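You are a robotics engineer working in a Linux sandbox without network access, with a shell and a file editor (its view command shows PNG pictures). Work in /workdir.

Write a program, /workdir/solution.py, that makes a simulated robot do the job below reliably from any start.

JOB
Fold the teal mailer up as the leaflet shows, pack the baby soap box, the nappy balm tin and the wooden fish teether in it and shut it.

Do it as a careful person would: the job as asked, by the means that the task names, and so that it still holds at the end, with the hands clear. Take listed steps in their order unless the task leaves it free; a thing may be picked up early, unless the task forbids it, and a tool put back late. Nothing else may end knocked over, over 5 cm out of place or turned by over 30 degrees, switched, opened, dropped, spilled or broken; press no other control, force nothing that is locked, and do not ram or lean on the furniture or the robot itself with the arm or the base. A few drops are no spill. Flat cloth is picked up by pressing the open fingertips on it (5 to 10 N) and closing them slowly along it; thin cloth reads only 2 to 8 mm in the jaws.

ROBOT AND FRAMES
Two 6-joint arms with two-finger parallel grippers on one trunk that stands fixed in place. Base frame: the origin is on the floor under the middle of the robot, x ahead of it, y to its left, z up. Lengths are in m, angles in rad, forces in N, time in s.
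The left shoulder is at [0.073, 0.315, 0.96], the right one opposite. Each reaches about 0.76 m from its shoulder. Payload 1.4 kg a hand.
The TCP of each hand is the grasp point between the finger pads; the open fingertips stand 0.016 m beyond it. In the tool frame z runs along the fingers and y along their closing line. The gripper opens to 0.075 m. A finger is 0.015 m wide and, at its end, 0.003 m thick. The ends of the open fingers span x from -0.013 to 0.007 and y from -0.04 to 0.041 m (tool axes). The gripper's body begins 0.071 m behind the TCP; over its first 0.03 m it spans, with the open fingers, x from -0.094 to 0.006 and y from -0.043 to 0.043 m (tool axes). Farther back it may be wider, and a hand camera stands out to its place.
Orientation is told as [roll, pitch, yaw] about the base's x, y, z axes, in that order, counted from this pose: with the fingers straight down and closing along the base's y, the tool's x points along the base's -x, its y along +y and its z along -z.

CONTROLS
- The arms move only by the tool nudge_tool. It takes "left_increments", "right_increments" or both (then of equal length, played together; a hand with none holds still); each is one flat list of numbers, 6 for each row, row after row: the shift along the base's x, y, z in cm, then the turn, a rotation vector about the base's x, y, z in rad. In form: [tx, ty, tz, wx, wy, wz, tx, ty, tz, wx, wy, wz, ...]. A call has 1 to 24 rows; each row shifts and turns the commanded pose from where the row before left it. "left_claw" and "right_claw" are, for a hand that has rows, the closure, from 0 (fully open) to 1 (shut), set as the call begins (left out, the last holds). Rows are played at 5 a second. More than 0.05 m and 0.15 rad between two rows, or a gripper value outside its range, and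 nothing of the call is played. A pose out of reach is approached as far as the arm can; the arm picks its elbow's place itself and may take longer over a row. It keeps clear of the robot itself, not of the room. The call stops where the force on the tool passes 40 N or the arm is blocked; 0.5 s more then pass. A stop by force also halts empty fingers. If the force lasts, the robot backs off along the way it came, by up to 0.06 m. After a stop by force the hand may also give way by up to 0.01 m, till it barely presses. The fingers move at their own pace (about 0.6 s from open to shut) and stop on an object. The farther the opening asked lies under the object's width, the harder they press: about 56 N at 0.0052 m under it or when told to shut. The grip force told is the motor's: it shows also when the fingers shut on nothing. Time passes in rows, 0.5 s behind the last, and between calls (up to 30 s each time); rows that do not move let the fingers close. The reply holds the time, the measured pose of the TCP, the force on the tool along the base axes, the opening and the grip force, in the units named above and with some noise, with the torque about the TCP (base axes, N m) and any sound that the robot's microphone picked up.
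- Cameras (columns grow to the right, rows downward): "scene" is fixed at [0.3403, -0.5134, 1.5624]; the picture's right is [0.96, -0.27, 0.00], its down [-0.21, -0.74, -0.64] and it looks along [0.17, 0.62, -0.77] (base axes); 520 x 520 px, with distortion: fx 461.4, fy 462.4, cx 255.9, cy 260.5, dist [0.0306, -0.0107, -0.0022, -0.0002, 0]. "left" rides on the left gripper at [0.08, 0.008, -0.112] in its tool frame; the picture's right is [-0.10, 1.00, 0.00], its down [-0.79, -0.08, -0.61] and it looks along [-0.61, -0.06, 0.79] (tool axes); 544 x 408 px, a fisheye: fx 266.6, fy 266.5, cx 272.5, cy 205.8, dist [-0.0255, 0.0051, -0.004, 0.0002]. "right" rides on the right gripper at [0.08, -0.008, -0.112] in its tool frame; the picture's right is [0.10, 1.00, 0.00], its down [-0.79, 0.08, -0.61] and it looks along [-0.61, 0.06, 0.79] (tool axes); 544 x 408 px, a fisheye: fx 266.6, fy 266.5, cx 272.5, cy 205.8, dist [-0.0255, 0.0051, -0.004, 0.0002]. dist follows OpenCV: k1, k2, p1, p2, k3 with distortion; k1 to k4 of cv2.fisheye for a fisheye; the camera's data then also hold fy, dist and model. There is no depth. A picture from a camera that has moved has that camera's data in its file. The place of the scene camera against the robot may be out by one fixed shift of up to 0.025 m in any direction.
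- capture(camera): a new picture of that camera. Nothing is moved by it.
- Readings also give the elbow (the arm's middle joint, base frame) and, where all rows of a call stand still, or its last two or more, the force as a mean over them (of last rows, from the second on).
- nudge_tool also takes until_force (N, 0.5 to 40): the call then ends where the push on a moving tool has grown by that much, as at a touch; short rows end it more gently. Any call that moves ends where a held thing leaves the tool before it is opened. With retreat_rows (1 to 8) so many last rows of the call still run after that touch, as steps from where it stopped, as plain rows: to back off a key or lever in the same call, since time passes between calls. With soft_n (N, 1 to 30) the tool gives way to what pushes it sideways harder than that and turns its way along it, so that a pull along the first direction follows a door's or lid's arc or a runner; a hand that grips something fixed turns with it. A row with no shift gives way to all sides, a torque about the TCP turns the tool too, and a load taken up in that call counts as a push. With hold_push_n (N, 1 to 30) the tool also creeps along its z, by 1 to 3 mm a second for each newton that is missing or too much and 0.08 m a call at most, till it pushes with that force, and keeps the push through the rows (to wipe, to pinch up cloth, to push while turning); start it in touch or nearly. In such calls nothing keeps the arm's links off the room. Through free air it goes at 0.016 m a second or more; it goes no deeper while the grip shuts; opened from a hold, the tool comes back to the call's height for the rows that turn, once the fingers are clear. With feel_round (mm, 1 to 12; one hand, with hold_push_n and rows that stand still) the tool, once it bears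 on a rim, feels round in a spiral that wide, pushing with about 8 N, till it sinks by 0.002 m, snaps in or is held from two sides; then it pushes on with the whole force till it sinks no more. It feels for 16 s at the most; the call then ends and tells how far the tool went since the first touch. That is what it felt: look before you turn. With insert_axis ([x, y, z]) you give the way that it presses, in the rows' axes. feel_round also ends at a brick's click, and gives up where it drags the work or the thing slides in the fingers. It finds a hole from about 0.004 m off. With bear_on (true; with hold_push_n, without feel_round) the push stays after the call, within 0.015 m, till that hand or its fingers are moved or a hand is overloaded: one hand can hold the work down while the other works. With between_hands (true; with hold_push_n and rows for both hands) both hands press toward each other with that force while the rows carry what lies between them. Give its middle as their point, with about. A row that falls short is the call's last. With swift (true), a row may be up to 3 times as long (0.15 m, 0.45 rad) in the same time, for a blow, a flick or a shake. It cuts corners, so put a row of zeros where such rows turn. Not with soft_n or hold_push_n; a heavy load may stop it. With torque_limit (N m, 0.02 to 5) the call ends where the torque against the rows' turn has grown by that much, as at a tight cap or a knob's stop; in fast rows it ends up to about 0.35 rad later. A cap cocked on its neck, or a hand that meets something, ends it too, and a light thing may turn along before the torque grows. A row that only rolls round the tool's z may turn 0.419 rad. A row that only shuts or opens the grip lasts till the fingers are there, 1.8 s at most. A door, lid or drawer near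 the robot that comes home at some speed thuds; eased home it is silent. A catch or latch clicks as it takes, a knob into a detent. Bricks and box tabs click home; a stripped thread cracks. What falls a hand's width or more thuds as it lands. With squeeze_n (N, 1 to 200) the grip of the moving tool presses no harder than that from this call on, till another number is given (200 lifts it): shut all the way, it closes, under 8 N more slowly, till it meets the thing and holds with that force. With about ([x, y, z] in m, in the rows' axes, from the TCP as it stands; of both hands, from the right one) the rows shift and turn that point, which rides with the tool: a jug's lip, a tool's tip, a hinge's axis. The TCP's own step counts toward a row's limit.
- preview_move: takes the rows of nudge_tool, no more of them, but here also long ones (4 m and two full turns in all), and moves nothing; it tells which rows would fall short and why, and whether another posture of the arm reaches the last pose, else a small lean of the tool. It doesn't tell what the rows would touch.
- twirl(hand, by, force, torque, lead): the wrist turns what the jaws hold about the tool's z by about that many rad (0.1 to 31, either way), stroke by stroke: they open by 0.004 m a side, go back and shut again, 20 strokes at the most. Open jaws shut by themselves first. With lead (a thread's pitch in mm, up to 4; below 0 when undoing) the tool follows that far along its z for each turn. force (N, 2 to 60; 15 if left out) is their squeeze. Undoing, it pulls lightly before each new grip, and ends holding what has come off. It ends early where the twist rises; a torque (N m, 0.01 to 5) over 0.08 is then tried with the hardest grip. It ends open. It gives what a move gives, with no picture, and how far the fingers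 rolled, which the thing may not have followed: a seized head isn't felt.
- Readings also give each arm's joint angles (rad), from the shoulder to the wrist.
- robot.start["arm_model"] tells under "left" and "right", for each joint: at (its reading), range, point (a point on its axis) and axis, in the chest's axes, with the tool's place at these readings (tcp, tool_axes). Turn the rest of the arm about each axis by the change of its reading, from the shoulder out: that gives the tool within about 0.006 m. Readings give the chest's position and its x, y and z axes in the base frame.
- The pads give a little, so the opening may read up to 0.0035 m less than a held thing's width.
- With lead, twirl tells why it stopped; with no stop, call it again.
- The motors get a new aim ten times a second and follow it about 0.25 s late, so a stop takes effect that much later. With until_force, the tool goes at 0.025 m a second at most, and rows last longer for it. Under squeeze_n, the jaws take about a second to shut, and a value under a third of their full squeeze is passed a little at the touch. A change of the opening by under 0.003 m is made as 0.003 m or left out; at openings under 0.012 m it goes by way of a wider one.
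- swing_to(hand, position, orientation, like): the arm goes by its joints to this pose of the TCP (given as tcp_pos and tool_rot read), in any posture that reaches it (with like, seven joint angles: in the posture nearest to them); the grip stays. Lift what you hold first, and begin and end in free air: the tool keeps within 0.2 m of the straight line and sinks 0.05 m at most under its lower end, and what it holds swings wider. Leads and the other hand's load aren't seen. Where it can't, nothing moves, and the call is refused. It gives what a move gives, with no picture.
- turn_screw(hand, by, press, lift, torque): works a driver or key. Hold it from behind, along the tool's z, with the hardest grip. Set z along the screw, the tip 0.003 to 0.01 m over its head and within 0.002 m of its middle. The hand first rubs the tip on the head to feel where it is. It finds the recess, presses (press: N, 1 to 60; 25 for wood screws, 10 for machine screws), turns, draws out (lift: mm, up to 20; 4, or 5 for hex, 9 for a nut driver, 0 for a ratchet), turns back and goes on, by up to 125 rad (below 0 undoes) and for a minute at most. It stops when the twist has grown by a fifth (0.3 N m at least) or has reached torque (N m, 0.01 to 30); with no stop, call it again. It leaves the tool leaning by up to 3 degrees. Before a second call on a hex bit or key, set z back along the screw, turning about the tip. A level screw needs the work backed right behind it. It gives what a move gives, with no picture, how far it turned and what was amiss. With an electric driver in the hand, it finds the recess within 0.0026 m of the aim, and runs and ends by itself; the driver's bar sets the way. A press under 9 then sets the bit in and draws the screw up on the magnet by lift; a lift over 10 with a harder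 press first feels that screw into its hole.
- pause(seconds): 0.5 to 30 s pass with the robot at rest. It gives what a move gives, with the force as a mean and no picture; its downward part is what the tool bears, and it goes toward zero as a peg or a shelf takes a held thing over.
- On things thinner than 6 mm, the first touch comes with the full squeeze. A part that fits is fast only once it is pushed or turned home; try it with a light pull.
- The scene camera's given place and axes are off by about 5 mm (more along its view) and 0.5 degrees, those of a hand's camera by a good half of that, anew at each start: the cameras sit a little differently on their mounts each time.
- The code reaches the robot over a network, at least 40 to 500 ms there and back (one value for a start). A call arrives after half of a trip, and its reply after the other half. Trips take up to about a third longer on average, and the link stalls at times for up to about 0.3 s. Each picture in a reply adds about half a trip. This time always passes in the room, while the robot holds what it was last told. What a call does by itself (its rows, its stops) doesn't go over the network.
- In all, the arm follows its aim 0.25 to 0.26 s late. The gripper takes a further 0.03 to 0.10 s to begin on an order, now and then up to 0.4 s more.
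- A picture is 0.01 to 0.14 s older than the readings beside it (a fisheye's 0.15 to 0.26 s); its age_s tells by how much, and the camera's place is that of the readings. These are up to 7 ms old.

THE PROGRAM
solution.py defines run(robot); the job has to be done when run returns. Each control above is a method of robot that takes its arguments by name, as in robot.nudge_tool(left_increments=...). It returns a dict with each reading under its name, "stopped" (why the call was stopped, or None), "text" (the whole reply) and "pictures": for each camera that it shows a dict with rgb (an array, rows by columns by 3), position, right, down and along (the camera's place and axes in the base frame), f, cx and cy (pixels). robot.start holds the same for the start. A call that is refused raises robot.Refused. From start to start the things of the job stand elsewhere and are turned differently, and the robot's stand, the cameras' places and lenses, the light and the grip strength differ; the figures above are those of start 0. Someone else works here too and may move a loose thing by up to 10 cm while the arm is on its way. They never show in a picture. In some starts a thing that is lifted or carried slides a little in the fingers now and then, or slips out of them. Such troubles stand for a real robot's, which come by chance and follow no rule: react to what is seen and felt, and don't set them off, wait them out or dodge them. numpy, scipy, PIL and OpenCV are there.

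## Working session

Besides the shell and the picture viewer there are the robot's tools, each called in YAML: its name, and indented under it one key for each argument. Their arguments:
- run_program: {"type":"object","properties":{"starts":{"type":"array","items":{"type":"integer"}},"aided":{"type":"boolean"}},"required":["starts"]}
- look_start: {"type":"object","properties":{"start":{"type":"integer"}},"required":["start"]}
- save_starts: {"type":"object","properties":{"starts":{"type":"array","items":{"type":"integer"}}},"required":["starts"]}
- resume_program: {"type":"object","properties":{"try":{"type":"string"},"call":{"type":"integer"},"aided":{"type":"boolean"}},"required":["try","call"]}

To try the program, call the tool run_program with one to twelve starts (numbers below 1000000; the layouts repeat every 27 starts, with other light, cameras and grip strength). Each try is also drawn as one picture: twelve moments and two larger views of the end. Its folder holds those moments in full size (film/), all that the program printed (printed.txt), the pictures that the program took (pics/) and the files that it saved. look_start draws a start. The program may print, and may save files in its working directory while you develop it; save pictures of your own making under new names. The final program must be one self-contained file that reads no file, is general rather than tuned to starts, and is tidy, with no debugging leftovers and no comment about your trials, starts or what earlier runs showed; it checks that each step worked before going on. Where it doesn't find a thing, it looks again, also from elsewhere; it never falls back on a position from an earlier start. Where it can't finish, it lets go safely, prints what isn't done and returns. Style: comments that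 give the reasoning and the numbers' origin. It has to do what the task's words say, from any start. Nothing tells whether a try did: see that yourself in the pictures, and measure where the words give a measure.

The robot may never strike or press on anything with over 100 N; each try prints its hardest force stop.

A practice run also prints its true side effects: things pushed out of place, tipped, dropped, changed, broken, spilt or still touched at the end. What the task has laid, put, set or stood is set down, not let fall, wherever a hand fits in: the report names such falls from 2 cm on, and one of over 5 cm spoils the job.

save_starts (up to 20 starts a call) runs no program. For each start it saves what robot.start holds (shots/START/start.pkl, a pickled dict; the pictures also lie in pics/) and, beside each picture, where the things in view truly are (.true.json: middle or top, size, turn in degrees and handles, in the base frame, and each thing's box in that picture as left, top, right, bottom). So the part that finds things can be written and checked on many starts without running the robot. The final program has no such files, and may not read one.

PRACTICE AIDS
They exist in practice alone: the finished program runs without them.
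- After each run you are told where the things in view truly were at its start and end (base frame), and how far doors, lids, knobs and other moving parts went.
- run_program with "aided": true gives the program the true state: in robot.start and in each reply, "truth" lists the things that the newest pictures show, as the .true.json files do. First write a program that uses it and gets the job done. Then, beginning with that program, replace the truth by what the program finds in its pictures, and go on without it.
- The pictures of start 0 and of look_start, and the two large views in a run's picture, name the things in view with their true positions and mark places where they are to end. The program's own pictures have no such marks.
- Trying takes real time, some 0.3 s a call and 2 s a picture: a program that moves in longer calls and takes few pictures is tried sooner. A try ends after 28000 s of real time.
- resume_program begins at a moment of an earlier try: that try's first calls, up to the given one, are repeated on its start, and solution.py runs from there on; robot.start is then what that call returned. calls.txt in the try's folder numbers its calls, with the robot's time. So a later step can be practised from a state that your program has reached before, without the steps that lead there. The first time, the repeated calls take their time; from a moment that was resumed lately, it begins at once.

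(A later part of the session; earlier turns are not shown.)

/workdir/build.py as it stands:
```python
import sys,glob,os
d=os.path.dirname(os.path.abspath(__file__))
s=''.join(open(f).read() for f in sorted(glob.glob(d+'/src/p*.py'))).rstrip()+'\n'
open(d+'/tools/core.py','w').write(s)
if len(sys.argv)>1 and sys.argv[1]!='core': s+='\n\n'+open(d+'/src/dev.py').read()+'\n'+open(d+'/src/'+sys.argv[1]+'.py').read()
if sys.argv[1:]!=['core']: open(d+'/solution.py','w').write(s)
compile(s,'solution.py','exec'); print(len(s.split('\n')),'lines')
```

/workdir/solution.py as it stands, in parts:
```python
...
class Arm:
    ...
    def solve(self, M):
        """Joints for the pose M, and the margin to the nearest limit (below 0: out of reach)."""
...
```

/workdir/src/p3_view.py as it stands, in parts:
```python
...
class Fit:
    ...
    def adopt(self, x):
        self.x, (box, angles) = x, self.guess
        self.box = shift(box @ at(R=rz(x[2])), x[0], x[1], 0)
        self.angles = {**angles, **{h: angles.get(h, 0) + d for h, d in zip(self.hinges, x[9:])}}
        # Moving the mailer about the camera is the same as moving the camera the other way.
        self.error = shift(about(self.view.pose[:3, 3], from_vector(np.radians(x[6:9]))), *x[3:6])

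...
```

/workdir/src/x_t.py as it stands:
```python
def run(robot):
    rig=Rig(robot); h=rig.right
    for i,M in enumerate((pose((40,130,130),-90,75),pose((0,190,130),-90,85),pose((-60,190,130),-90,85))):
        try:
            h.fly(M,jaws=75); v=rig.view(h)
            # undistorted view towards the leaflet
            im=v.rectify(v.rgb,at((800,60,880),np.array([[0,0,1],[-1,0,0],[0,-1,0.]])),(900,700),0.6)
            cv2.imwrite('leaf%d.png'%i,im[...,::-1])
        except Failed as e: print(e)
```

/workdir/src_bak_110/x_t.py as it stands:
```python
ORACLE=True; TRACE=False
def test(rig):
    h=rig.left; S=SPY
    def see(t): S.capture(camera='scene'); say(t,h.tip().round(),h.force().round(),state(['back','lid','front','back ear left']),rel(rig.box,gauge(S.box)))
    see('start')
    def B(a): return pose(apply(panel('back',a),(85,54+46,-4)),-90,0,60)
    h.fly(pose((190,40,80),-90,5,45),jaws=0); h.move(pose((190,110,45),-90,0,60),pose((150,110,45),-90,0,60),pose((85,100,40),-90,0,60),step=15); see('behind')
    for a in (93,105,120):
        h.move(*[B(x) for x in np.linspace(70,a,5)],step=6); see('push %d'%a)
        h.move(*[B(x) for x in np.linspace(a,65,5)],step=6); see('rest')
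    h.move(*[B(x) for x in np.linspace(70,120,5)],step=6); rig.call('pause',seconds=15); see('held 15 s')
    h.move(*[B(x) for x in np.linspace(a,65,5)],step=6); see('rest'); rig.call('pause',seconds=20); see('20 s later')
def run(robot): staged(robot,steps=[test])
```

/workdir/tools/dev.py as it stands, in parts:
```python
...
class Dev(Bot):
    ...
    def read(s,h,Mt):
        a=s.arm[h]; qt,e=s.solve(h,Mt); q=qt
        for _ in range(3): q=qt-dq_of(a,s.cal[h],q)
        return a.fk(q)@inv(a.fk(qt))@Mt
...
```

run_program:
  starts: [0]

```text
start 0: the program crashed; ended at 4 s after 1 calls; force stops 0; side effects: none; picture: runs/140_start0/film.png
truly, at the start (base frame, m): teal mailer middle [0.458, 0.062, 0.741], turned -74.0 degrees; baby soap box middle [0.396, 0.491, 0.749], turned 87.0 degrees; teal mailer inside top [0.462, 0.063, 0.743], turned -74.0 degrees; nappy balm tin middle [0.54, 0.346, 0.749], turned -96.0 degrees; wooden fish teether middle [0.424, -0.245, 0.749], turned 64.0 degrees; teal mailer front wall middle [0.379, 0.038, 0.741], turned to 0.0 degrees (shut 90.0, open 0.0); teal mailer right front ear middle [0.415, -0.08, 0.741], turned to -0.0 degrees (shut 90.0, open 0.0); teal mailer left front ear middle [0.345, 0.157, 0.741], turned to -0.0 degrees (shut 90.0, open 0.0); teal mailer right outer wall middle [0.496, -0.065, 0.741], turned to -0.0 degrees (shut 90.0, open 0.0); teal mailer right wall top middle [0.505, -0.096, 0.741], turned to 0.0 degrees (shut 90.0, open 0.0); teal mailer left outer wall middle [0.421, 0.189, 0.741], turned to -0.0 degrees (shut 90.0, open 0.0); teal mailer right inner wall middle [0.514, -0.127, 0.741], turned to 0.0 degrees (shut 90.0, open 0.0); teal mailer left wall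 top middle [0.412, 0.22, 0.741], turned to 0.0 degrees (shut 90.0, open 0.0); teal mailer back wall middle [0.538, 0.085, 0.741], turned to -0.0 degrees (shut 90.0, open 0.0); teal mailer right back ear middle [0.571, -0.034, 0.741], turned to 0.0 degrees (shut 90.0, open 0.0); teal mailer left inner wall middle [0.403, 0.25, 0.741], turned to 0.0 degrees (shut 90.0, open 0.0)
truly, at the end (base frame, m): teal mailer middle [0.458, 0.062, 0.741], turned -74.0 degrees; baby soap box middle [0.396, 0.491, 0.749], turned 87.0 degrees; teal mailer inside top [0.462, 0.063, 0.743], turned -74.0 degrees; nappy balm tin middle [0.54, 0.346, 0.749], turned -96.0 degrees; wooden fish teether middle [0.424, -0.245, 0.749], turned 64.0 degrees; teal mailer right outer wall middle [0.496, -0.065, 0.741], turned to -0.0 degrees (shut 90.0, open 0.0); teal mailer right wall top middle [0.505, -0.096, 0.741], turned to 0.0 degrees (shut 90.0, open 0.0); teal mailer right back ear middle [0.571, -0.034, 0.741], turned to 0.0 degrees (shut 90.0, open 0.0); teal mailer right inner wall middle [0.514, -0.127, 0.741], turned to 0.0 degrees (shut 90.0, open 0.0); teal mailer right front ear middle [0.415, -0.08, 0.741], turned to -0.0 degrees (shut 90.0, open 0.0); teal mailer back wall middle [0.538, 0.085, 0.741], turned to -0.0 degrees (shut 90.0, open 0.0); teal mailer right lid wing middle [0.649, 0.0, 0.741], turned to 0.0 degrees (shut 90.0, open 0.0); teal mailer front wall middle [0.379, 0.038, 0.741], turned to 0.0 degrees (shut 90.0, open 0.0); teal mailer lid middle [0.616, 0.108, 0.741], turned to -0.0 degrees (shut 90.0, open 0.0); teal mailer left back ear middle [0.502, 0.203, 0.741], turned to 0.0 degrees (shut 90.0, open 0.0); teal mailer left outer wall middle [0.421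, 0.189, 0.741], turned to -0.0 degrees (shut 90.0, open 0.0)
truly, parts that move: teal mailer front wall turns from 90 (shut) to 0 (open) degrees: 0 at the start, 0 to 0 on the way, 0 at the end; teal mailer right front ear turns from 90 (shut) to 0 (open) degrees: -0 at the start, -0 to -0 on the way, -0 at the end; teal mailer left front ear turns from 90 (shut) to 0 (open) degrees: -0 at the start, -0 to -0 on the way, -0 at the end; teal mailer right outer wall turns from 90 (shut) to 0 (open) degrees: -0 at the start, -0 to -0 on the way, -0 at the end; teal mailer right wall top turns from 90 (shut) to 0 (open) degrees: 0 at the start, 0 to 0 on the way, 0 at the end; teal mailer left outer wall turns from 90 (shut) to 0 (open) degrees: -0 at the start, -0 to -0 on the way, -0 at the end; teal mailer right inner wall turns from 90 (shut) to 0 (open) degrees: 0 at the start, 0 to 0 on the way, 0 at the end; teal mailer left wall top turns from 90 (shut) to 0 (open) degrees: 0 at the start, 0 to 0 on the way, 0 at the end
Traceback (most recent call last):
  File "solution.py", line 2130, in _played
    try: _play(s,paths,jaws,**o); STATES.append((KEY(s.reply),pickle.dumps(snapshot(s,SPY.stage))))
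                                                                                      ^^^^^^^^^
AttributeError: 'NoneType' object has no attribute 'stage'

During handling of the above exception, another exception occurred:

Traceback (most recent call last):
  File "solution.py", line 2185, in run
    h.fly(M,jaws=75); v=rig.view(h)
    ~~~~~^^^^^^^^^^^
  File "solution.py", line 839, in fly
    self.travel(*self.arc(M), jaws=jaws)
    ~~~~~~~~~~~^^^^^^^^^^^^^^^^^^^^^^^^^
  File "solution.py", line 828, in travel
    self.move(*keys, step=35, jaws=jaws)
    ~~~~~~~~~^^^^^^^^^^^^^^^^^^^^^^^^^^^
  File "solution.py", line 824, in move
    self.rig.play({self: self.plan(keys, step)}, {self: jaws}, **options)
    ~~~~~~~~~~~~~^^^^^^^^^^^^^^^^^^^^^^^^^^^^^^^^^^^^^^^^^^^^^^^^^^^^^^^^
  File "solution.py", line 2132, in _played
    if SPY.stage.startswith(PEEK_IN) or TRACE:
       ^^^^^^^^^
AttributeError: 'NoneType' object has no attribute 'stage'
```

```bash
cd /workdir; cat src/p*.py src/x_t.py > solution.py
```

```text
(no output)
```

run_program:
  starts: [0]
  aided: true

```text
start 0: the program ran to its end; ended at 11 s after 9 calls; force stops 0; side effects: none; picture: runs/141_start0/film.png
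truly, at the start (base frame, m): teal mailer middle [0.458, 0.062, 0.741], turned -74.0 degrees; baby soap box middle [0.396, 0.491, 0.749], turned 87.0 degrees; teal mailer inside top [0.462, 0.063, 0.743], turned -74.0 degrees; nappy balm tin middle [0.54, 0.346, 0.749], turned -96.0 degrees; wooden fish teether middle [0.424, -0.245, 0.749], turned 64.0 degrees; teal mailer front wall middle [0.379, 0.038, 0.741], turned to 0.0 degrees (shut 90.0, open 0.0); teal mailer right front ear middle [0.415, -0.08, 0.741], turned to -0.0 degrees (shut 90.0, open 0.0); teal mailer left front ear middle [0.345, 0.157, 0.741], turned to -0.0 degrees (shut 90.0, open 0.0); teal mailer right outer wall middle [0.496, -0.065, 0.741], turned to -0.0 degrees (shut 90.0, open 0.0); teal mailer right wall top middle [0.505, -0.096, 0.741], turned to 0.0 degrees (shut 90.0, open 0.0); teal mailer left outer wall middle [0.421, 0.189, 0.741], turned to -0.0 degrees (shut 90.0, open 0.0); teal mailer right inner wall middle [0.514, -0.127, 0.741], turned to 0.0 degrees (shut 90.0, open 0.0); teal mailer left wall top middle [0.412, 0.22, 0.741], turned to 0.0 degrees (shut 90.0, open 0.0); teal mailer back wall middle [0.538, 0.085, 0.741], turned to -0.0 degrees (shut 90.0, open 0.0); teal mailer right back ear middle [0.571, -0.034, 0.741], turned to 0.0 degrees (shut 90.0, open 0.0); teal mailer left inner wall middle [0.403, 0.25, 0.741], turned to 0.0 degrees (shut 90.0, open 0.0)
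truly, at the end (base frame, m): teal mailer middle [0.458, 0.062, 0.741], turned -74.0 degrees; baby soap box middle [0.396, 0.491, 0.749], turned 87.0 degrees; teal mailer inside top [0.462, 0.063, 0.743], turned -74.0 degrees; nappy balm tin middle [0.54, 0.346, 0.749], turned -96.0 degrees; wooden fish teether middle [0.424, -0.245, 0.749], turned 64.0 degrees; teal mailer back wall middle [0.538, 0.085, 0.741], turned to -0.0 degrees (shut 90.0, open 0.0); teal mailer lid middle [0.616, 0.108, 0.741], turned to -0.0 degrees (shut 90.0, open 0.0); teal mailer right back ear middle [0.571, -0.034, 0.741], turned to 0.0 degrees (shut 90.0, open 0.0); teal mailer right lid wing middle [0.649, 0.0, 0.741], turned to 0.0 degrees (shut 90.0, open 0.0); teal mailer tuck flap middle [0.691, 0.13, 0.741], turned to -0.0 degrees (shut 90.0, open 0.0); teal mailer right outer wall middle [0.496, -0.065, 0.741], turned to -0.0 degrees (shut 90.0, open 0.0); teal mailer left lid wing middle [0.585, 0.217, 0.741], turned to 0.0 degrees (shut 90.0, open 0.0); teal mailer left back ear middle [0.502, 0.203, 0.741], turned to 0.0 degrees (shut 90.0, open 0.0); teal mailer right wall top middle [0.505, -0.096, 0.741], turned to 0.0 degrees (shut 90.0, open 0.0); teal mailer front wall middle [0.379, 0.038, 0.741], turned to 0.0 degrees (shut 90.0, open 0.0); teal mailer left outer wall middle [0.421, 0.189, 0.741], turned to -0.0 degrees (shut 90.0, open 0.0)
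truly, parts that move: teal mailer front wall turns from 90 (shut) to 0 (open) degrees: 0 at the start, 0 to 0 on the way, 0 at the end; teal mailer right front ear turns from 90 (shut) to 0 (open) degrees: -0 at the start, -0 to -0 on the way, -0 at the end; teal mailer left front ear turns from 90 (shut) to 0 (open) degrees: -0 at the start, -0 to -0 on the way, -0 at the end; teal mailer right outer wall turns from 90 (shut) to 0 (open) degrees: -0 at the start, -0 to -0 on the way, -0 at the end; teal mailer right wall top turns from 90 (shut) to 0 (open) degrees: 0 at the start, 0 to 0 on the way, 0 at the end; teal mailer left outer wall turns from 90 (shut) to 0 (open) degrees: -0 at the start, -0 to -0 on the way, -0 at the end; teal mailer right inner wall turns from 90 (shut) to 0 (open) degrees: 0 at the start, 0 to 0 on the way, 0 at the end; teal mailer left wall top turns from 90 (shut) to 0 (open) degrees: 0 at the start, 0 to 0 on the way, 0 at the end
```

```bash
cd /workdir; python3 build.py; ls runs/141_start0; python3 -c "
import cv2,numpy as np,glob
ims=[cv2.imread(f) for f in sorted(glob.glob('runs/141_start0/leaf*.png'))]
cv2.imwrite('v/a.png',np.hstack(ims[-2:]))"
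```

```text
2035 lines
calls.txt
film
film.png
leaf0.png
leaf1.png
leaf2.png
pics
printed.txt
solution.py
```

View /workdir/v/a.png

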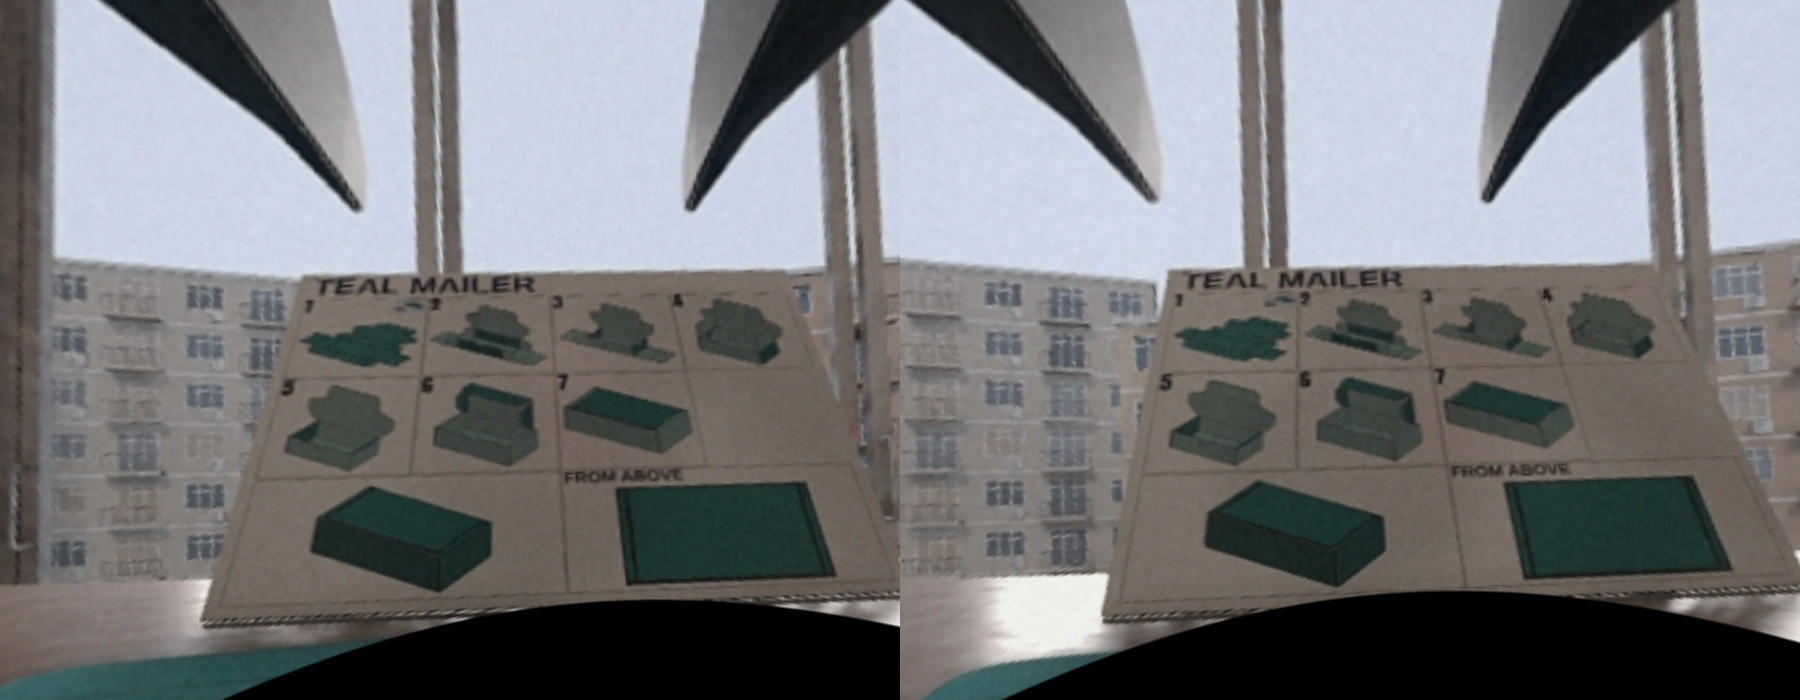

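```bash
cd /workdir; sed -n 1,248p src/p3_view.py; cat src/p3c_calibration.py
```

```text
# ------------------------------------------------------------------------------------ seeing

def block(xs, ys, zs):
    return np.array([(x, y, z) for x in xs for y in ys for z in zs], float)


def hand_parts(opening):
    """Convex parts of a hand in the fingertips' frame, after the sizes given for the gripper."""
    profile = [(3, 0), (-4, 0), (-44, -44), (-96, -70), (3, -40), (3, -80), (-96, -80)]
    finger = np.array([(x, opening / 2 + t, z) for x, z in profile for t in (0, 2 - 0.31 * z)])
    parts = [finger, finger * (1, -1, 1)]
    parts.append(block((-96, 8), np.linspace(-52, 52, 7), (-76, -98, -120)))
    parts.append(block((-78, -14), (-32, 0, 32), (-110, -160, -210)))
    return parts


class View:
    """One picture with the camera's pose, its tealness, and where the robot is in the way."""

    def __init__(self, picture, pose):
        self.lens, self.pose, self.rgb = picture, pose, picture['rgb']
        soft = cv2.GaussianBlur(self.rgb.astype(np.float32), (0, 0), 0.7)
        # Green and blue over red, against the brightness: card reads about 0.5, in shadow too,
        # and wood, the things and the robot read 0 or less.
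        self.teal = (soft[..., 1:].mean(-1) - soft[..., 0]) / (soft.mean(-1) + 12)
        self.clear = np.zeros(self.teal.shape, np.uint8)
        self.clear[3:-3, 3:-3] = 1
        if picture['model'] == 'fisheye':  # its picture ends in a circle
            rows, columns = np.indices(self.teal.shape)
            self.clear[np.hypot(columns - picture['cx'], rows - picture['cy']) > 262] = 0

    def project(self, points):
        x, y, z = np.moveaxis(apply(inverse(self.pose), points), -1, 0)
        lens, k = self.lens, self.lens['dist']
        if lens['model'] == 'fisheye':
            r = np.hypot(x, y) + 1e-9
            t = np.minimum(np.arctan2(r, z), 1.5)
            scale = t * np.polyval([k[3], k[2], k[1], k[0], 1], t * t) / r
        else:
            z = np.maximum(z, 1)
            scale = np.polyval([k[1], k[0], 1], np.minimum((x * x + y * y) / (z * z), 1)) / z
        return np.stack([lens['f'] * x * scale + lens['cx'],
                         lens['fy'] * y * scale + lens['cy']], -1)

    def hide(self, part):
        if apply(inverse(self.pose), part)[:, 2].max() > 20:
            hull = cv2.convexHull(np.int32(np.clip(self.project(part), -2000, 2000)))
            cv2.fillConvexPoly(self.clear, hull, 0)
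            cv2.polylines(self.clear, [hull], True, 0, 7)

    @staticmethod
    def sample(image, pixels):
        pixels = np.float32(pixels)
        return cv2.remap(image, pixels[..., 0], pixels[..., 1], cv2.INTER_LINEAR)

    def rectify(self, image, plane, size, step):
        """`image` seen square on to the plane z = 0 of a frame, rows along its y."""
        u, v = np.meshgrid(*[(np.arange(n) - (n - 1) / 2) * step for n in size])
        return self.sample(image, self.project(apply(plane, np.stack([u, v, 0 * u], -1))))


class Fit:
    """The folded mailer laid over one picture by its edges, where teal ends.

    The unknowns are the mailer's place on the table, a small error of the camera's pose, and the
    creases named in `spreads`; each is tied to its first guess by its spread.
    """

    def __init__(self, view, box, angles, spreads, slide, camera=(1.5, 0.35)):
        self.view, self.guess, self.hinges = view, (box, angles), list(spreads)
        self.spread = np.r_[slide, slide, slide / 2.5, [camera[0]] * 3, [camera[1]] * 3,
                            list(spreads.values())]
        self.adopt(np.zeros(len(self.spread)))
        for doubt in (1, 0.8, 0.6, 0.4, 0.25, 0.15, 0.08, 0.04, 0.02):
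            self.improve(doubt)
        self.faults = self.stray_pixels(self.angles) / 25 + (~self.matched).sum()
        self.score = 0.3 * self.matched.sum() - self.faults

    def adopt(self, x):
        self.x, (box, angles) = x, self.guess
        self.box = shift(box @ at(R=rz(x[2])), x[0], x[1], 0)
        self.angles = {**angles, **{h: angles.get(h, 0) + d for h, d in zip(self.hinges, x[9:])}}
        # Moving the mailer about the camera is the same as moving the camera the other way.
        self.error = shift(about(self.view.pose[:3, 3], from_vector(np.radians(x[6:9]))), *x[3:6])

    def frames(self, angles):
        return np.array([self.error @ self.box @ M for M in panel_frames(angles).values()])

    def edges(self, frames):
        """The edge samples that the camera should see, with their pixels and outward normals."""
        view, eye, M = self.view, self.view.pose[:3, 3], frames[EDGE_PANEL]
        points = np.einsum('nij,nj->ni', M[:, :3, :3], EDGE_POINT) + M[:, :3, 3]
        out, face = np.einsum('nij,nj->ni', M[:, :3, :3], EDGE_OUT), M[:, :3, 2]
        sight = points - eye
        range_ = np.linalg.norm(sight, axis=1)
        sight /= range_[:, None]
        facing = (face * sight).sum(1)
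        across = np.cross(np.cross(face, out), sight)
        across /= np.linalg.norm(across, axis=1, keepdims=True) + 1e-9
        across *= np.sign((across * out).sum(1))[:, None]
        # A cut edge is brown, so teal ends at the near face; a crease is teal all round.
        points += HALF * np.where(EDGE_CUT[:, None], -np.sign(facing)[:, None] * face, across)
        pixel = range_ / view.lens['f']
        seen = crosses(frames, eye, points, EDGE_PANEL) > 1 - 4 / range_
        alone = np.isinf(crosses(frames, eye, points + across * (2 + 3 * pixel)[:, None]))
        brown = EDGE_CUT & (-(out * sight).sum(1) * 2 * HALF > 1.5 * pixel)
        brown &= crosses(frames, eye, points + 3 * out, EDGE_PANEL) > 1 + 4 / range_
        pixels = view.project(points)
        free = view.sample(view.clear, pixels[None])[0] > 0
        use = np.flatnonzero(seen & (alone | brown) & free & (np.abs(facing) > 0.07))
        points, pixels = points[use], pixels[use]
        slope = np.stack([view.project(points + e) - pixels for e in np.eye(3)], -1)
        along = np.einsum('nij,nj->ni', slope, np.cross(face, out)[use])
        normals = along[:, ::-1] * [1, -1] / (np.linalg.norm(along, axis=1, keepdims=True) + 1e-9)
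        gain = np.einsum('ni,nij->nj', normals, slope)
        sign = np.sign((gain * across[use]).sum(1))[:, None]
        return EDGE_PANEL[use], points, pixels, normals * sign, gain * sign

    def improve(self, doubt):
        frames = self.frames(self.angles)
        self.panels, points, pixels, normals, gain = self.edges(frames)
        self.matched, self.doubt = np.zeros(len(points), bool), np.diag(self.spread ** 2)
        if len(points) < 5:
            return

        def swing(axis, point):
            return np.radians((gain * np.cross(axis, points - point)).sum(1))

        columns = [gain[:, 0], gain[:, 1], swing((0, 0, 1), self.box[:3, 3]), *gain.T]
        columns += [swing(axis, self.view.pose[:3, 3]) for axis in np.eye(3)]
        for hinge in self.hinges:
            M, (_, point, axis, _, _) = frames[NAMES.index(hinge)], PANELS[hinge]
            moves = carried_by(hinge)[self.panels]
            columns.append(moves * swing(M[:3, :3] @ axis, apply(M, point)))
        J = np.array(columns).T

        # Seek each edge along its normal, as far as the doubt that is left could have moved it.
        reach = np.clip(doubt * np.linalg.norm(J * self.spread, axis=1), 1.5, 25)
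        steps = np.arange(-int(2 * reach.max()) - 2, int(2 * reach.max()) + 2.1, 0.5)
        line = pixels[:, None] + steps[:, None] * normals[:, None]
        teal = np.clip(self.view.sample(self.view.teal, line), -0.1, 0.5)
        clear = self.view.sample(self.view.clear, line)
        drop = (teal[:, :-6] - teal[:, 6:]) * (teal[:, :-6] > 0.15) * clear[:, :-6] * clear[:, 6:]
        steps = steps[3:-3]
        best = np.argmax(drop * np.exp(-0.5 * (steps / reach[:, None]) ** 2), 1)
        near = drop * (np.abs(steps - steps[best, None]) <= 2)
        found = near.max(1) > 0.15
        miss = (near ** 2 @ steps) / ((near ** 2).sum(1) + 1e-9)

        # Neighbouring samples err together, so four of them count as one with a pixel's error.
        left, prior = miss, np.diag(self.spread ** -2.0)
        for width in (1, 0.6, 0.4):
            weight = found / (1 + (left / (1 + width * reach)) ** 2) ** 2 / (4 + reach ** 2)
            inform = J.T @ (J * weight[:, None]) + prior
            step = np.linalg.solve(inform, J.T @ (weight * miss) - prior @ self.x)
            left = miss - J @ step
        self.adopt(self.x + step)
        self.matched = found & (np.abs(left) < 1.5)
        self.doubt, self.pixels = np.linalg.inv(inform), pixels

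    def stray_pixels(self, angles):
        """How many pixels are teal without card to explain them, or the other way round."""
        M = self.frames(angles)[EDGE_PANEL]
        pixels = self.view.project(np.einsum('nij,nj->ni', M[:, :3, :3], EDGE_POINT) + M[:, :3, 3])
        card, corners = np.zeros_like(self.view.clear), np.int32(16 * np.clip(pixels, -2000, 2000))
        for k in range(len(NAMES)):
            cv2.fillPoly(card, [corners[EDGE_PANEL == k]], 1, shift=4)
        wrong = (card ^ (self.view.teal > 0.12)) & self.view.clear
        return int(cv2.morphologyEx(wrong, cv2.MORPH_OPEN, np.ones((4, 4), np.uint8)).sum())

    def good(self, share):
        return self.matched.sum() >= max(40, share * len(self.matched))

    def support(self, name):
        """How many edge samples that turn with this crease were found, and how many were due."""
        mine = carried_by(name)[self.panels]
        return int(self.matched[mine].sum()), int(mine.sum())


def likely_places(view, box, angles):
    """Where else the mailer may stand: the places at which most of its faces fall on teal."""
    frames = np.array(list(panel_frames(angles).values()))[EDGE_PANEL[::2]]
    inside = (EDGE_POINT - 5 * EDGE_OUT)[::2]
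    points = np.einsum('nij,nj->ni', frames[:, :3, :3], inside) + frames[:, :3, 3]
    vote = np.float32(np.where(view.teal > 0.15, 1, -2) * (view.clear > 0))
    moves = block(range(-120, 121, 10), range(-120, 121, 10), [0])
    best = []
    for turn in range(-40, 41, 8):
        M = box @ at(R=rz(turn))
        scores = view.sample(vote, view.project(apply(M, points) + moves[:, None])).sum(1)
        best.append((scores.max(), shift(M, *moves[scores.argmax()])))
    return [M for _, M in sorted(best, key=lambda hit: -hit[0])[:3]]


def measure(view, box, angles, spreads, slide):
    """The best fit from several first guesses, since one fit finds only edges that are near."""
    def better(fit, others):
        other = max(others, key=lambda other: other.score)
        return other if other.score > fit.score + 9 and other.faults < fit.faults - 6 else fit

    def refolds(fit, hinge):
        found, due = fit.support(hinge)
        if spreads[hinge] <= 4 or (due - found <= max(5, due / 4) and due >= 8):
            return []
        # Only the lid and the back ears get bent backwards, and no crease rests much beyond square.
        lowest = -45 if hinge.startswith(('lid', 'back ear')) else -9
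        fits = [Fit(view, fit.box, {**fit.angles, hinge: guess}, spreads, slide)
                for guess in range(lowest, 100, 18)]
        return [other for other in fits if lowest - 12 < other.angles[hinge] < 105]

    def refolded(fit, rounds=3):
        if not rounds or fit.faults <= 12:
            return fit
        best = better(fit, [fit] + [other for hinge in spreads for other in refolds(fit, hinge)])
        return fit if best is fit else refolded(best, rounds - 1)

    fit = Fit(view, box, angles, spreads, slide)
    if fit.good(0.8):
        return refolded(fit)
    # A wall's rim passes for its foot when the mailer has slid by some 15 mm.
    places = [box @ at(rz(turn) @ (16, 0, 0)) for turn in range(30, 360, 60)]
    places += likely_places(view, box, angles)
    moved = max((Fit(view, M, angles, spreads, 8) for M in places), key=lambda other: other.score)
    return better(refolded(fit), [refolded(moved)])


def find_blank(view):
    """The flat blank's rough pose: its shape is slid and turned over the rectified table."""
    step, half = 6.0, 47  # the blank reaches 250 mm from its middle
    centre, size = (480, 50), (2 * half + 121,) * 2
    plane = at((*centre, TABLE + 2 * HALF))
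    teal = view.rectify(view.teal, plane, size, step)
    vote = np.where(teal > 0.15, 1, -1) * (view.rectify(view.clear, plane, size, step) > 0)
    best = (-np.inf,)
    for yaw in range(0, 360, 4):
        shape = np.zeros((2 * half + 1,) * 2, np.uint8)
        for panel in PANELS.values():
            corners = (panel[3] - MIDDLE[:2]) @ rz(yaw)[:2, :2].T / step + half
            cv2.fillPoly(shape, [np.int32(corners * 16)], 1, shift=4)
        template = 2.0 * shape - cv2.dilate(shape, np.ones((9, 9), np.uint8))
        scores = cv2.matchTemplate(np.float32(vote), np.float32(template), cv2.TM_CCORR)
        _, score, _, corner = cv2.minMaxLoc(scores)
        if score > best[0]:
            middle = centre + (np.array(corner) + half - (size[0] - 1) / 2) * step
            best = score, on_table(*middle, yaw) @ inverse(at(MIDDLE))
    return best[1]


class Calibration:
    """A Kalman filter over both arms' errors and the flat blank's place (x, y, yaw)."""

    UNMODELLED = np.diag([0.3] * 3 + [0.06] * 3) ** 2  # mm and degrees that the model leaves over

    def __init__(self, hands):
        self.hands, self.blank = hands, None
        self.spread = np.r_[ERROR_SPREAD, ERROR_SPREAD, 100, 100, 30]
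        self.doubt = np.diag(self.spread ** 2)

    def forget_blank(self):
        self.doubt[-3:] = self.doubt[:, -3:] = 0
        self.doubt[-3:, -3:] = np.diag(self.spread[-3:] ** 2)

    def adopt(self, x):
        self.hands[0].arm.errors, self.hands[1].arm.errors = np.split(x[:-3], 2)
        self.blank = on_table(*x[-3:])

    def learn(self, hand, fit):
        """Take in one picture; refuse it if the blank can't be where it was thought to be."""
        seen, q = inverse(fit.error @ fit.box) @ fit.view.pose, hand.joints()

        def miss(x):
            self.adopt(x)
            A, B = self.blank @ seen, hand.arm.truly(q) @ hand.mount @ hand.arm.camera()
            return np.r_[(B - A)[:3, 3], np.degrees(turn_between(A, B))]

        blank = fit.box if self.blank is None else self.blank
        x = prior = np.r_[self.hands[0].arm.errors, self.hands[1].arm.errors, blank[:2, 3],
                          yaw_of(blank)]
        for _ in range(3):
            now, steps = miss(x), 1e-3 * self.spread
            H = np.array([miss(x + step) - now for step in np.diag(steps)]).T / steps
            expected = H @ self.doubt @ H.T + fit.doubt[3:9, 3:9] / 3 + self.UNMODELLED
            gain = self.doubt @ H.T @ np.linalg.inv(expected)
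            news = now + H @ (prior - x)
            x = prior - gain @ news
        self.surprise = news @ np.linalg.solve(expected, news)  # about 6 by chance
        self.adopt(x if self.surprise < 60 else prior)
        if self.surprise < 60:
            self.doubt = self.doubt - gain @ expected @ gain.T
        return self.surprise < 60

    def sight(self, hand, view):
        """Find the flat blank in a picture and learn from it."""
        fit = None if self.blank is None else Fit(view, self.blank, {}, {}, 1e-3, (12, 2.5))
        if fit is None or not fit.good(0.75):
            fit = Fit(view, find_blank(view), {}, {}, 1e-3, (12, 2.5))
        if not fit.good(0.75):
            return False
        if self.learn(hand, fit):
            return True
        self.forget_blank()
        return self.learn(hand, fit)
```

```bash
cd /workdir && grep -n "self.pixels\|\.pixels\|surprise" src/*.py && wc -l solution.py && ls src
```

```text
src/dev.py:59:        say('#%d sight'%SPY.n,h.name,r,'surprise %.0f'%c.surprise,'err',rel(gauge(SPY.box),c.blank),'mid',apply(c.blank,MIDDLE)[:2].round(),'yaw %.1f'%yaw_of(c.blank))
src/p3_view.py:159:        self.doubt, self.pixels = np.linalg.inv(inform), pixels
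src/p3c_calibration.py:38:        self.surprise = news @ np.linalg.solve(expected, news)  # about 6 by chance
src/p3c_calibration.py:39:        self.adopt(x if self.surprise < 60 else prior)
src/p3c_calibration.py:40:        if self.surprise < 60:
src/p3c_calibration.py:42:        return self.surprise < 60
2034 solution.py
dev.py
p0_head.py
p1_mailer.py
p2_arm.py
p3_view.py
p3b_things.py
p3c_calibration.py
p4_hand.py
p5_table.py
p6_fold.py
p7_pack.py
p8_close.py
p9_run.py
x_all.py
x_cal.py
x_e.py
x_p.py
x_r.py
x_s.py
x_t.py
x_w.py
```

```bash
cd /workdir && sed -n 125,175p src/p3_view.py && cat src/p3c_calibration.py && cat build.py && sed -n 45,70p src/dev.py
```

```text
        def swing(axis, point):
            return np.radians((gain * np.cross(axis, points - point)).sum(1))

        columns = [gain[:, 0], gain[:, 1], swing((0, 0, 1), self.box[:3, 3]), *gain.T]
        columns += [swing(axis, self.view.pose[:3, 3]) for axis in np.eye(3)]
        for hinge in self.hinges:
            M, (_, point, axis, _, _) = frames[NAMES.index(hinge)], PANELS[hinge]
            moves = carried_by(hinge)[self.panels]
            columns.append(moves * swing(M[:3, :3] @ axis, apply(M, point)))
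        J = np.array(columns).T

        # Seek each edge along its normal, as far as the doubt that is left could have moved it.
        reach = np.clip(doubt * np.linalg.norm(J * self.spread, axis=1), 1.5, 25)
        steps = np.arange(-int(2 * reach.max()) - 2, int(2 * reach.max()) + 2.1, 0.5)
        line = pixels[:, None] + steps[:, None] * normals[:, None]
        teal = np.clip(self.view.sample(self.view.teal, line), -0.1, 0.5)
        clear = self.view.sample(self.view.clear, line)
        drop = (teal[:, :-6] - teal[:, 6:]) * (teal[:, :-6] > 0.15) * clear[:, :-6] * clear[:, 6:]
        steps = steps[3:-3]
        best = np.argmax(drop * np.exp(-0.5 * (steps / reach[:, None]) ** 2), 1)
        near = drop * (np.abs(steps - steps[best, None]) <= 2)
        found = near.max(1) > 0.15
        miss = (near ** 2 @ steps) / ((near ** 2).sum(1) + 1e-9)

        # Neighbouring samples err together, so four of them count as one with a pixel's error.
        left, prior = miss, np.diag(self.spread ** -2.0)
        for width in (1, 0.6, 0.4):
            weight = found / (1 + (left / (1 + width * reach)) ** 2) ** 2 / (4 + reach ** 2)
            inform = J.T @ (J * weight[:, None]) + prior
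            step = np.linalg.solve(inform, J.T @ (weight * miss) - prior @ self.x)
            left = miss - J @ step
        self.adopt(self.x + step)
        self.matched = found & (np.abs(left) < 1.5)
        self.doubt, self.pixels = np.linalg.inv(inform), pixels

    def stray_pixels(self, angles):
        """How many pixels are teal without card to explain them, or the other way round."""
        M = self.frames(angles)[EDGE_PANEL]
        pixels = self.view.project(np.einsum('nij,nj->ni', M[:, :3, :3], EDGE_POINT) + M[:, :3, 3])
        card, corners = np.zeros_like(self.view.clear), np.int32(16 * np.clip(pixels, -2000, 2000))
        for k in range(len(NAMES)):
            cv2.fillPoly(card, [corners[EDGE_PANEL == k]], 1, shift=4)
        wrong = (card ^ (self.view.teal > 0.12)) & self.view.clear
        return int(cv2.morphologyEx(wrong, cv2.MORPH_OPEN, np.ones((4, 4), np.uint8)).sum())

    def good(self, share):
        return self.matched.sum() >= max(40, share * len(self.matched))

    def support(self, name):
        """How many edge samples that turn with this crease were found, and how many were due."""
class Calibration:
    """A Kalman filter over both arms' errors and the flat blank's place (x, y, yaw)."""

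    UNMODELLED = np.diag([0.3] * 3 + [0.06] * 3) ** 2  # mm and degrees that the model leaves over

    def __init__(self, hands):
        self.hands, self.blank = hands, None
        self.spread = np.r_[ERROR_SPREAD, ERROR_SPREAD, 100, 100, 30]
        self.doubt = np.diag(self.spread ** 2)

    def forget_blank(self):
        self.doubt[-3:] = self.doubt[:, -3:] = 0
        self.doubt[-3:, -3:] = np.diag(self.spread[-3:] ** 2)

    def adopt(self, x):
        self.hands[0].arm.errors, self.hands[1].arm.errors = np.split(x[:-3], 2)
        self.blank = on_table(*x[-3:])

    def learn(self, hand, fit):
        """Take in one picture; refuse it if the blank can't be where it was thought to be."""
        seen, q = inverse(fit.error @ fit.box) @ fit.view.pose, hand.joints()

        def miss(x):
            self.adopt(x)
            A, B = self.blank @ seen, hand.arm.truly(q) @ hand.mount @ hand.arm.camera()
            return np.r_[(B - A)[:3, 3], np.degrees(turn_between(A, B))]

        blank = fit.box if self.blank is None else self.blank
        x = prior = np.r_[self.hands[0].arm.errors, self.hands[1].arm.errors, blank[:2, 3],
                          yaw_of(blank)]
        for _ in range(3):
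            now, steps = miss(x), 1e-3 * self.spread
            H = np.array([miss(x + step) - now for step in np.diag(steps)]).T / steps
            expected = H @ self.doubt @ H.T + fit.doubt[3:9, 3:9] / 3 + self.UNMODELLED
            gain = self.doubt @ H.T @ np.linalg.inv(expected)
            news = now + H @ (prior - x)
            x = prior - gain @ news
        self.surprise = news @ np.linalg.solve(expected, news)  # about 6 by chance
        self.adopt(x if self.surprise < 60 else prior)
        if self.surprise < 60:
            self.doubt = self.doubt - gain @ expected @ gain.T
        return self.surprise < 60

    def sight(self, hand, view):
        """Find the flat blank in a picture and learn from it."""
        fit = None if self.blank is None else Fit(view, self.blank, {}, {}, 1e-3, (12, 2.5))
        if fit is None or not fit.good(0.75):
            fit = Fit(view, find_blank(view), {}, {}, 1e-3, (12, 2.5))
        if not fit.good(0.75):
            return False
        if self.learn(hand, fit):
            return True
        self.forget_blank()
        return self.learn(hand, fit)


import sys,glob,os
d=os.path.dirname(os.path.abspath(__file__))
s=''.join(open(f).read() for f in sorted(glob.glob(d+'/src/p*.py'))).rstrip()+'\n'
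open(d+'/tools/core.py','w').write(s)
if len(sys.argv)>1 and sys.argv[1]!='core': s+='\n\n'+open(d+'/src/dev.py').read()+'\n'+open(d+'/src/'+sys.argv[1]+'.py').read()
if sys.argv[1:]!=['core']: open(d+'/solution.py','w').write(s)
compile(s,'solution.py','exec'); print(len(s.split('\n')),'lines')
SPY=None
def gauge(M): return SPY.G@M
def rel(A,B):
    d=inverse(A)@B; return '(%.0f %.0f %.1f)'%(d[0,3],d[1,3],yaw_of(d))
def wrapf(owner,name,after):
    f=getattr(owner,name) if not isinstance(owner,dict) else owner[name]
    def g(*a,**k):
        r=f(*a,**k); after(r,*a,**k); return r
    g.__name__=name
    if isinstance(owner,dict): owner[name]=g
    else: setattr(owner,name,g)
def _sight(r,c,h,v):
    if SPY.box is not None and c.blank is not None:
        if SPY.stage=='calibrate': SPY.G=c.blank@inverse(SPY.box)
        say('#%d sight'%SPY.n,h.name,r,'surprise %.0f'%c.surprise,'err',rel(gauge(SPY.box),c.blank),'mid',apply(c.blank,MIDDLE)[:2].round(),'yaw %.1f'%yaw_of(c.blank))
wrapf(Calibration,'sight',_sight)
def _seek(r,t,v,near,radius):
    x=SPY.items.get(t.name.split()[1]); say("#%d seek"%SPY.n,t.name.split()[1],radius,'%.2f'%r[0],r[1][:2,3].round(),'err',rel(gauge(on_table(x[0],x[1],x[3])),r[1]) if x is not None else '?')
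wrapf(Thing,'seek',_seek)
wrapf(Hand,'touch',lambda r,h,M,n: say('#%d touch'%SPY.n,h.name,r[:3,3].round(1),'F',h.force().round()))
wrapf(globals(),'pick',lambda r,g,t,l: say('#%d picked'%SPY.n,t.name,r and round(r.opening(),1)))
def items(rig): return ' '.join('%s(%.0f %.0f %.0f y%.0f t%.0f)'%(k,*apply(inverse(SPY.box),x[:3]),wrap(x[3]-yaw_of(SPY.box)),x[4]) for k,x in SPY.items.items() if k in('soap','balm','fish')) if SPY.box is not None else ''
wrapf(globals(),'release',lambda r,g: say('#%d released'%SPY.n,items(g)))
ORACLE=False; PEEK=False
def state(names=None):
    S=SPY; return ' '.join('%s=%d%s'%(short(k),round(v),'' if k in S.seen else '?') for k,v in S.ang.items() if abs(v)>2 and (names is None or k in names))
```

```bash
cd /workdir && cp -r src src_bak_141 && python3 - <<'E'
import re
def sub(f,a,b):
    s=open(f).read(); assert s.count(a)==1,(f,a); open(f,'w').write(s.replace(a,b))
sub('src/p3_view.py',"self.doubt, self.pixels = np.linalg.inv(inform), pixels","self.doubt = np.linalg.inv(inform)")
sub('src/p3c_calibration.py',"""        self.surprise = news @ np.linalg.solve(expected, news)  # about 6 by chance
        self.adopt(x if self.surprise < 60 else prior)
        if self.surprise < 60:
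            self.doubt = self.doubt - gain @ expected @ gain.T
        return self.surprise < 60
""","""        # Chance alone gives about 6 here, one for each number measured; ten times that is no chance.
        plausible = news @ np.linalg.solve(expected, news) < 60
        self.adopt(x if plausible else prior)
        if plausible:
            self.doubt = self.doubt - gain @ expected @ gain.T
        return plausible
""")
sub('src/dev.py',"'surprise %.0f'%c.surprise,","")
E
python3 build.py && awk 'length>100{print FILENAME": "FNR}' solution.py; python3 -m pyflakes solution.py 2>&1 | head; grep -n "open(\|imwrite\|truth\|\.save(" solution.py | head -20; grep -n "print(" solution.py
```

```text
2036 lines
solution.py: 694
python3.13: No module named pyflakes
2003:            print('%s: %s; trying again' % (step.__name__, why))
2033:            print('Stopped, as %s. Not done: %s.' % (why, left))
2035:    print('The mailer is folded, packed and shut.')
```

```bash
cd /workdir && python3 - <<'E'
f='src/p3c_calibration.py'
s=open(f).read()
a="        # Chance alone gives about 6 here, one for each number measured; ten times that is no chance.\n"
b="        # Chance alone gives about 6 here, one for each number measured; allow ten times that.\n"
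assert a in s; open(f,'w').write(s.replace(a,b))
E
python3 build.py && awk 'length>100{print FILENAME": "FNR}' solution.py; sed -n 1,70p solution.py; sed -n 1960,2036p solution.py
```

```text
2036 lines
"""Fold the teal mailer, pack the soap box, the balm tin and the fish teether, and shut it.

Lengths are in mm, angles in degrees (joints in rad) and forces in N. The mailer's frame has its
origin on the table under the middle of the floor panel, u to the right, v towards the lid, z up.
Every move is written for the right hand; the left hand plays its mirror image.

The arms read several degrees off and give way by some mm a newton. So they are first calibrated on
the flat blank, the mailer is measured again before each fold, and a push is commanded as a place
plus the force wanted there.
"""
import re
from contextlib import suppress

import cv2
import numpy as np
from scipy.spatial.transform import Rotation

TABLE = 740.0  # usual table height; what is left over goes into the arms' calibration


class Failed(Exception):
    """A step did not have the effect that it should."""


# ---------------------------------------------------------------------------------- geometry

def spin(axis, rad):
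    x, y, z = axis
    c, s = np.cos(rad), np.sin(rad)
    k = 1 - c
    return np.array([[c + x * x * k, x * y * k - z * s, x * z * k + y * s],
                     [y * x * k + z * s, c + y * y * k, y * z * k - x * s],
                     [z * x * k - y * s, z * y * k + x * s, c + z * z * k]])


def rx(a):
    return spin((1, 0, 0), np.radians(a))


def ry(a):
    return spin((0, 1, 0), np.radians(a))


def rz(a):
    return spin((0, 0, 1), np.radians(a))


def from_vector(w):
    return Rotation.from_rotvec(np.array(w, float)).as_matrix()


def turn_between(A, B):
    """Rotation vector that takes the pose A to the pose B."""
    return Rotation.from_matrix(B[:3, :3] @ A[:3, :3].T).as_rotvec()


def at(p=(0, 0, 0), R=np.eye(3)):
    M = np.eye(4)
    M[:3, :3], M[:3, 3] = R, p
    return M


def about(p, R):
    """The turn R about the point p."""
    return at(p - R @ np.array(p, float), R)


def inverse(M):
    return at(-M[:3, :3].T @ M[:3, 3], M[:3, :3].T)


# ------------------------------------------------------------------------------ the whole job

def set_down(rig):
    """Put what is carried on the table, unless it has slipped out."""
    hand, thing, _ = rig.carried
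    if abs(hand.opening() - thing.width) > 12:
        rig.carried = thing.pose = None
        return
    if np.abs(hand.goal()[:2, 3]).max() < 170:  # over the mailer
        hand.rise(CARRY)
        hand.fly(pose((210, -20, CARRY), -90, PACK_LEAN))
    hand.lower(GRIP_LEVEL)
    release(rig)


def let_go(rig):
    """Free both hands and take them clear; a move that fails here doesn't bar the others."""
    if rig.carried:
        with suppress(Failed):
            set_down(rig)
    rig.carried = None
    for hand in sorted(rig.hands, key=lambda hand: -hand.push[2]):  # the one that holds down last
        with suppress(Failed):
            hand.relax()
    for hand in rig.hands:
        with suppress(Failed):
            hand.grip(min(75, hand.opening() + 25), squeeze_n=200)
            hand.move(backed(hand.goal(), 50), step=12)
    for hand in rig.hands:
        with suppress(Failed):
            hand.rise(min(hand.goal()[2, 3] + 30, 200))
            hand.rest()


def attempt(rig, step, *arguments, tries=5):
    """Do a step; where its checks fail, let go and begin it again."""
    for left in range(tries - 1, -1, -1):
        try:
            return step(rig, *arguments)
        except Failed as why:
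            if not left:
                raise
            print('%s: %s; trying again' % (step.__name__, why))
            let_go(rig)


STEPS = [('calibrate the arms', calibrate),
         ('slide the mailer into reach', slide_blank),
         ('lift the lid wing', lift_wing),
         ('raise the back wall', raise_back),
         ('raise the front wall', raise_front),
         ('fold in the left ears', fold_ears, 'left'),
         ('lock the left side wall', roll_side, 'left'),
         ('fold in the right ears', fold_ears, 'right'),
         ('lock the right side wall', roll_side, 'right'),
         ('pack the baby soap box', pack, 'soap'),
         ('pack the nappy balm tin', pack, 'tin'),
         ('pack the wooden fish teether', pack, 'fish'),
         ('fold in the right wing', fold_wing, 'right'),
         ('fold in the left wing', fold_wing, 'left'),
         ('fold the tuck flap', fold_tuck),
         ('shut the lid', shut_lid)]


def run(robot):
    rig = Rig(robot)
    for done, (_, step, *names) in enumerate(STEPS):
        try:
            attempt(rig, step, *[getattr(rig, name) for name in names])
        except Failed as why:
            let_go(rig)
            left = '; '.join(row[0] for row in STEPS[done:])
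            print('Stopped, as %s. Not done: %s.' % (why, left))
            return
    print('The mailer is folded, packed and shut.')
```

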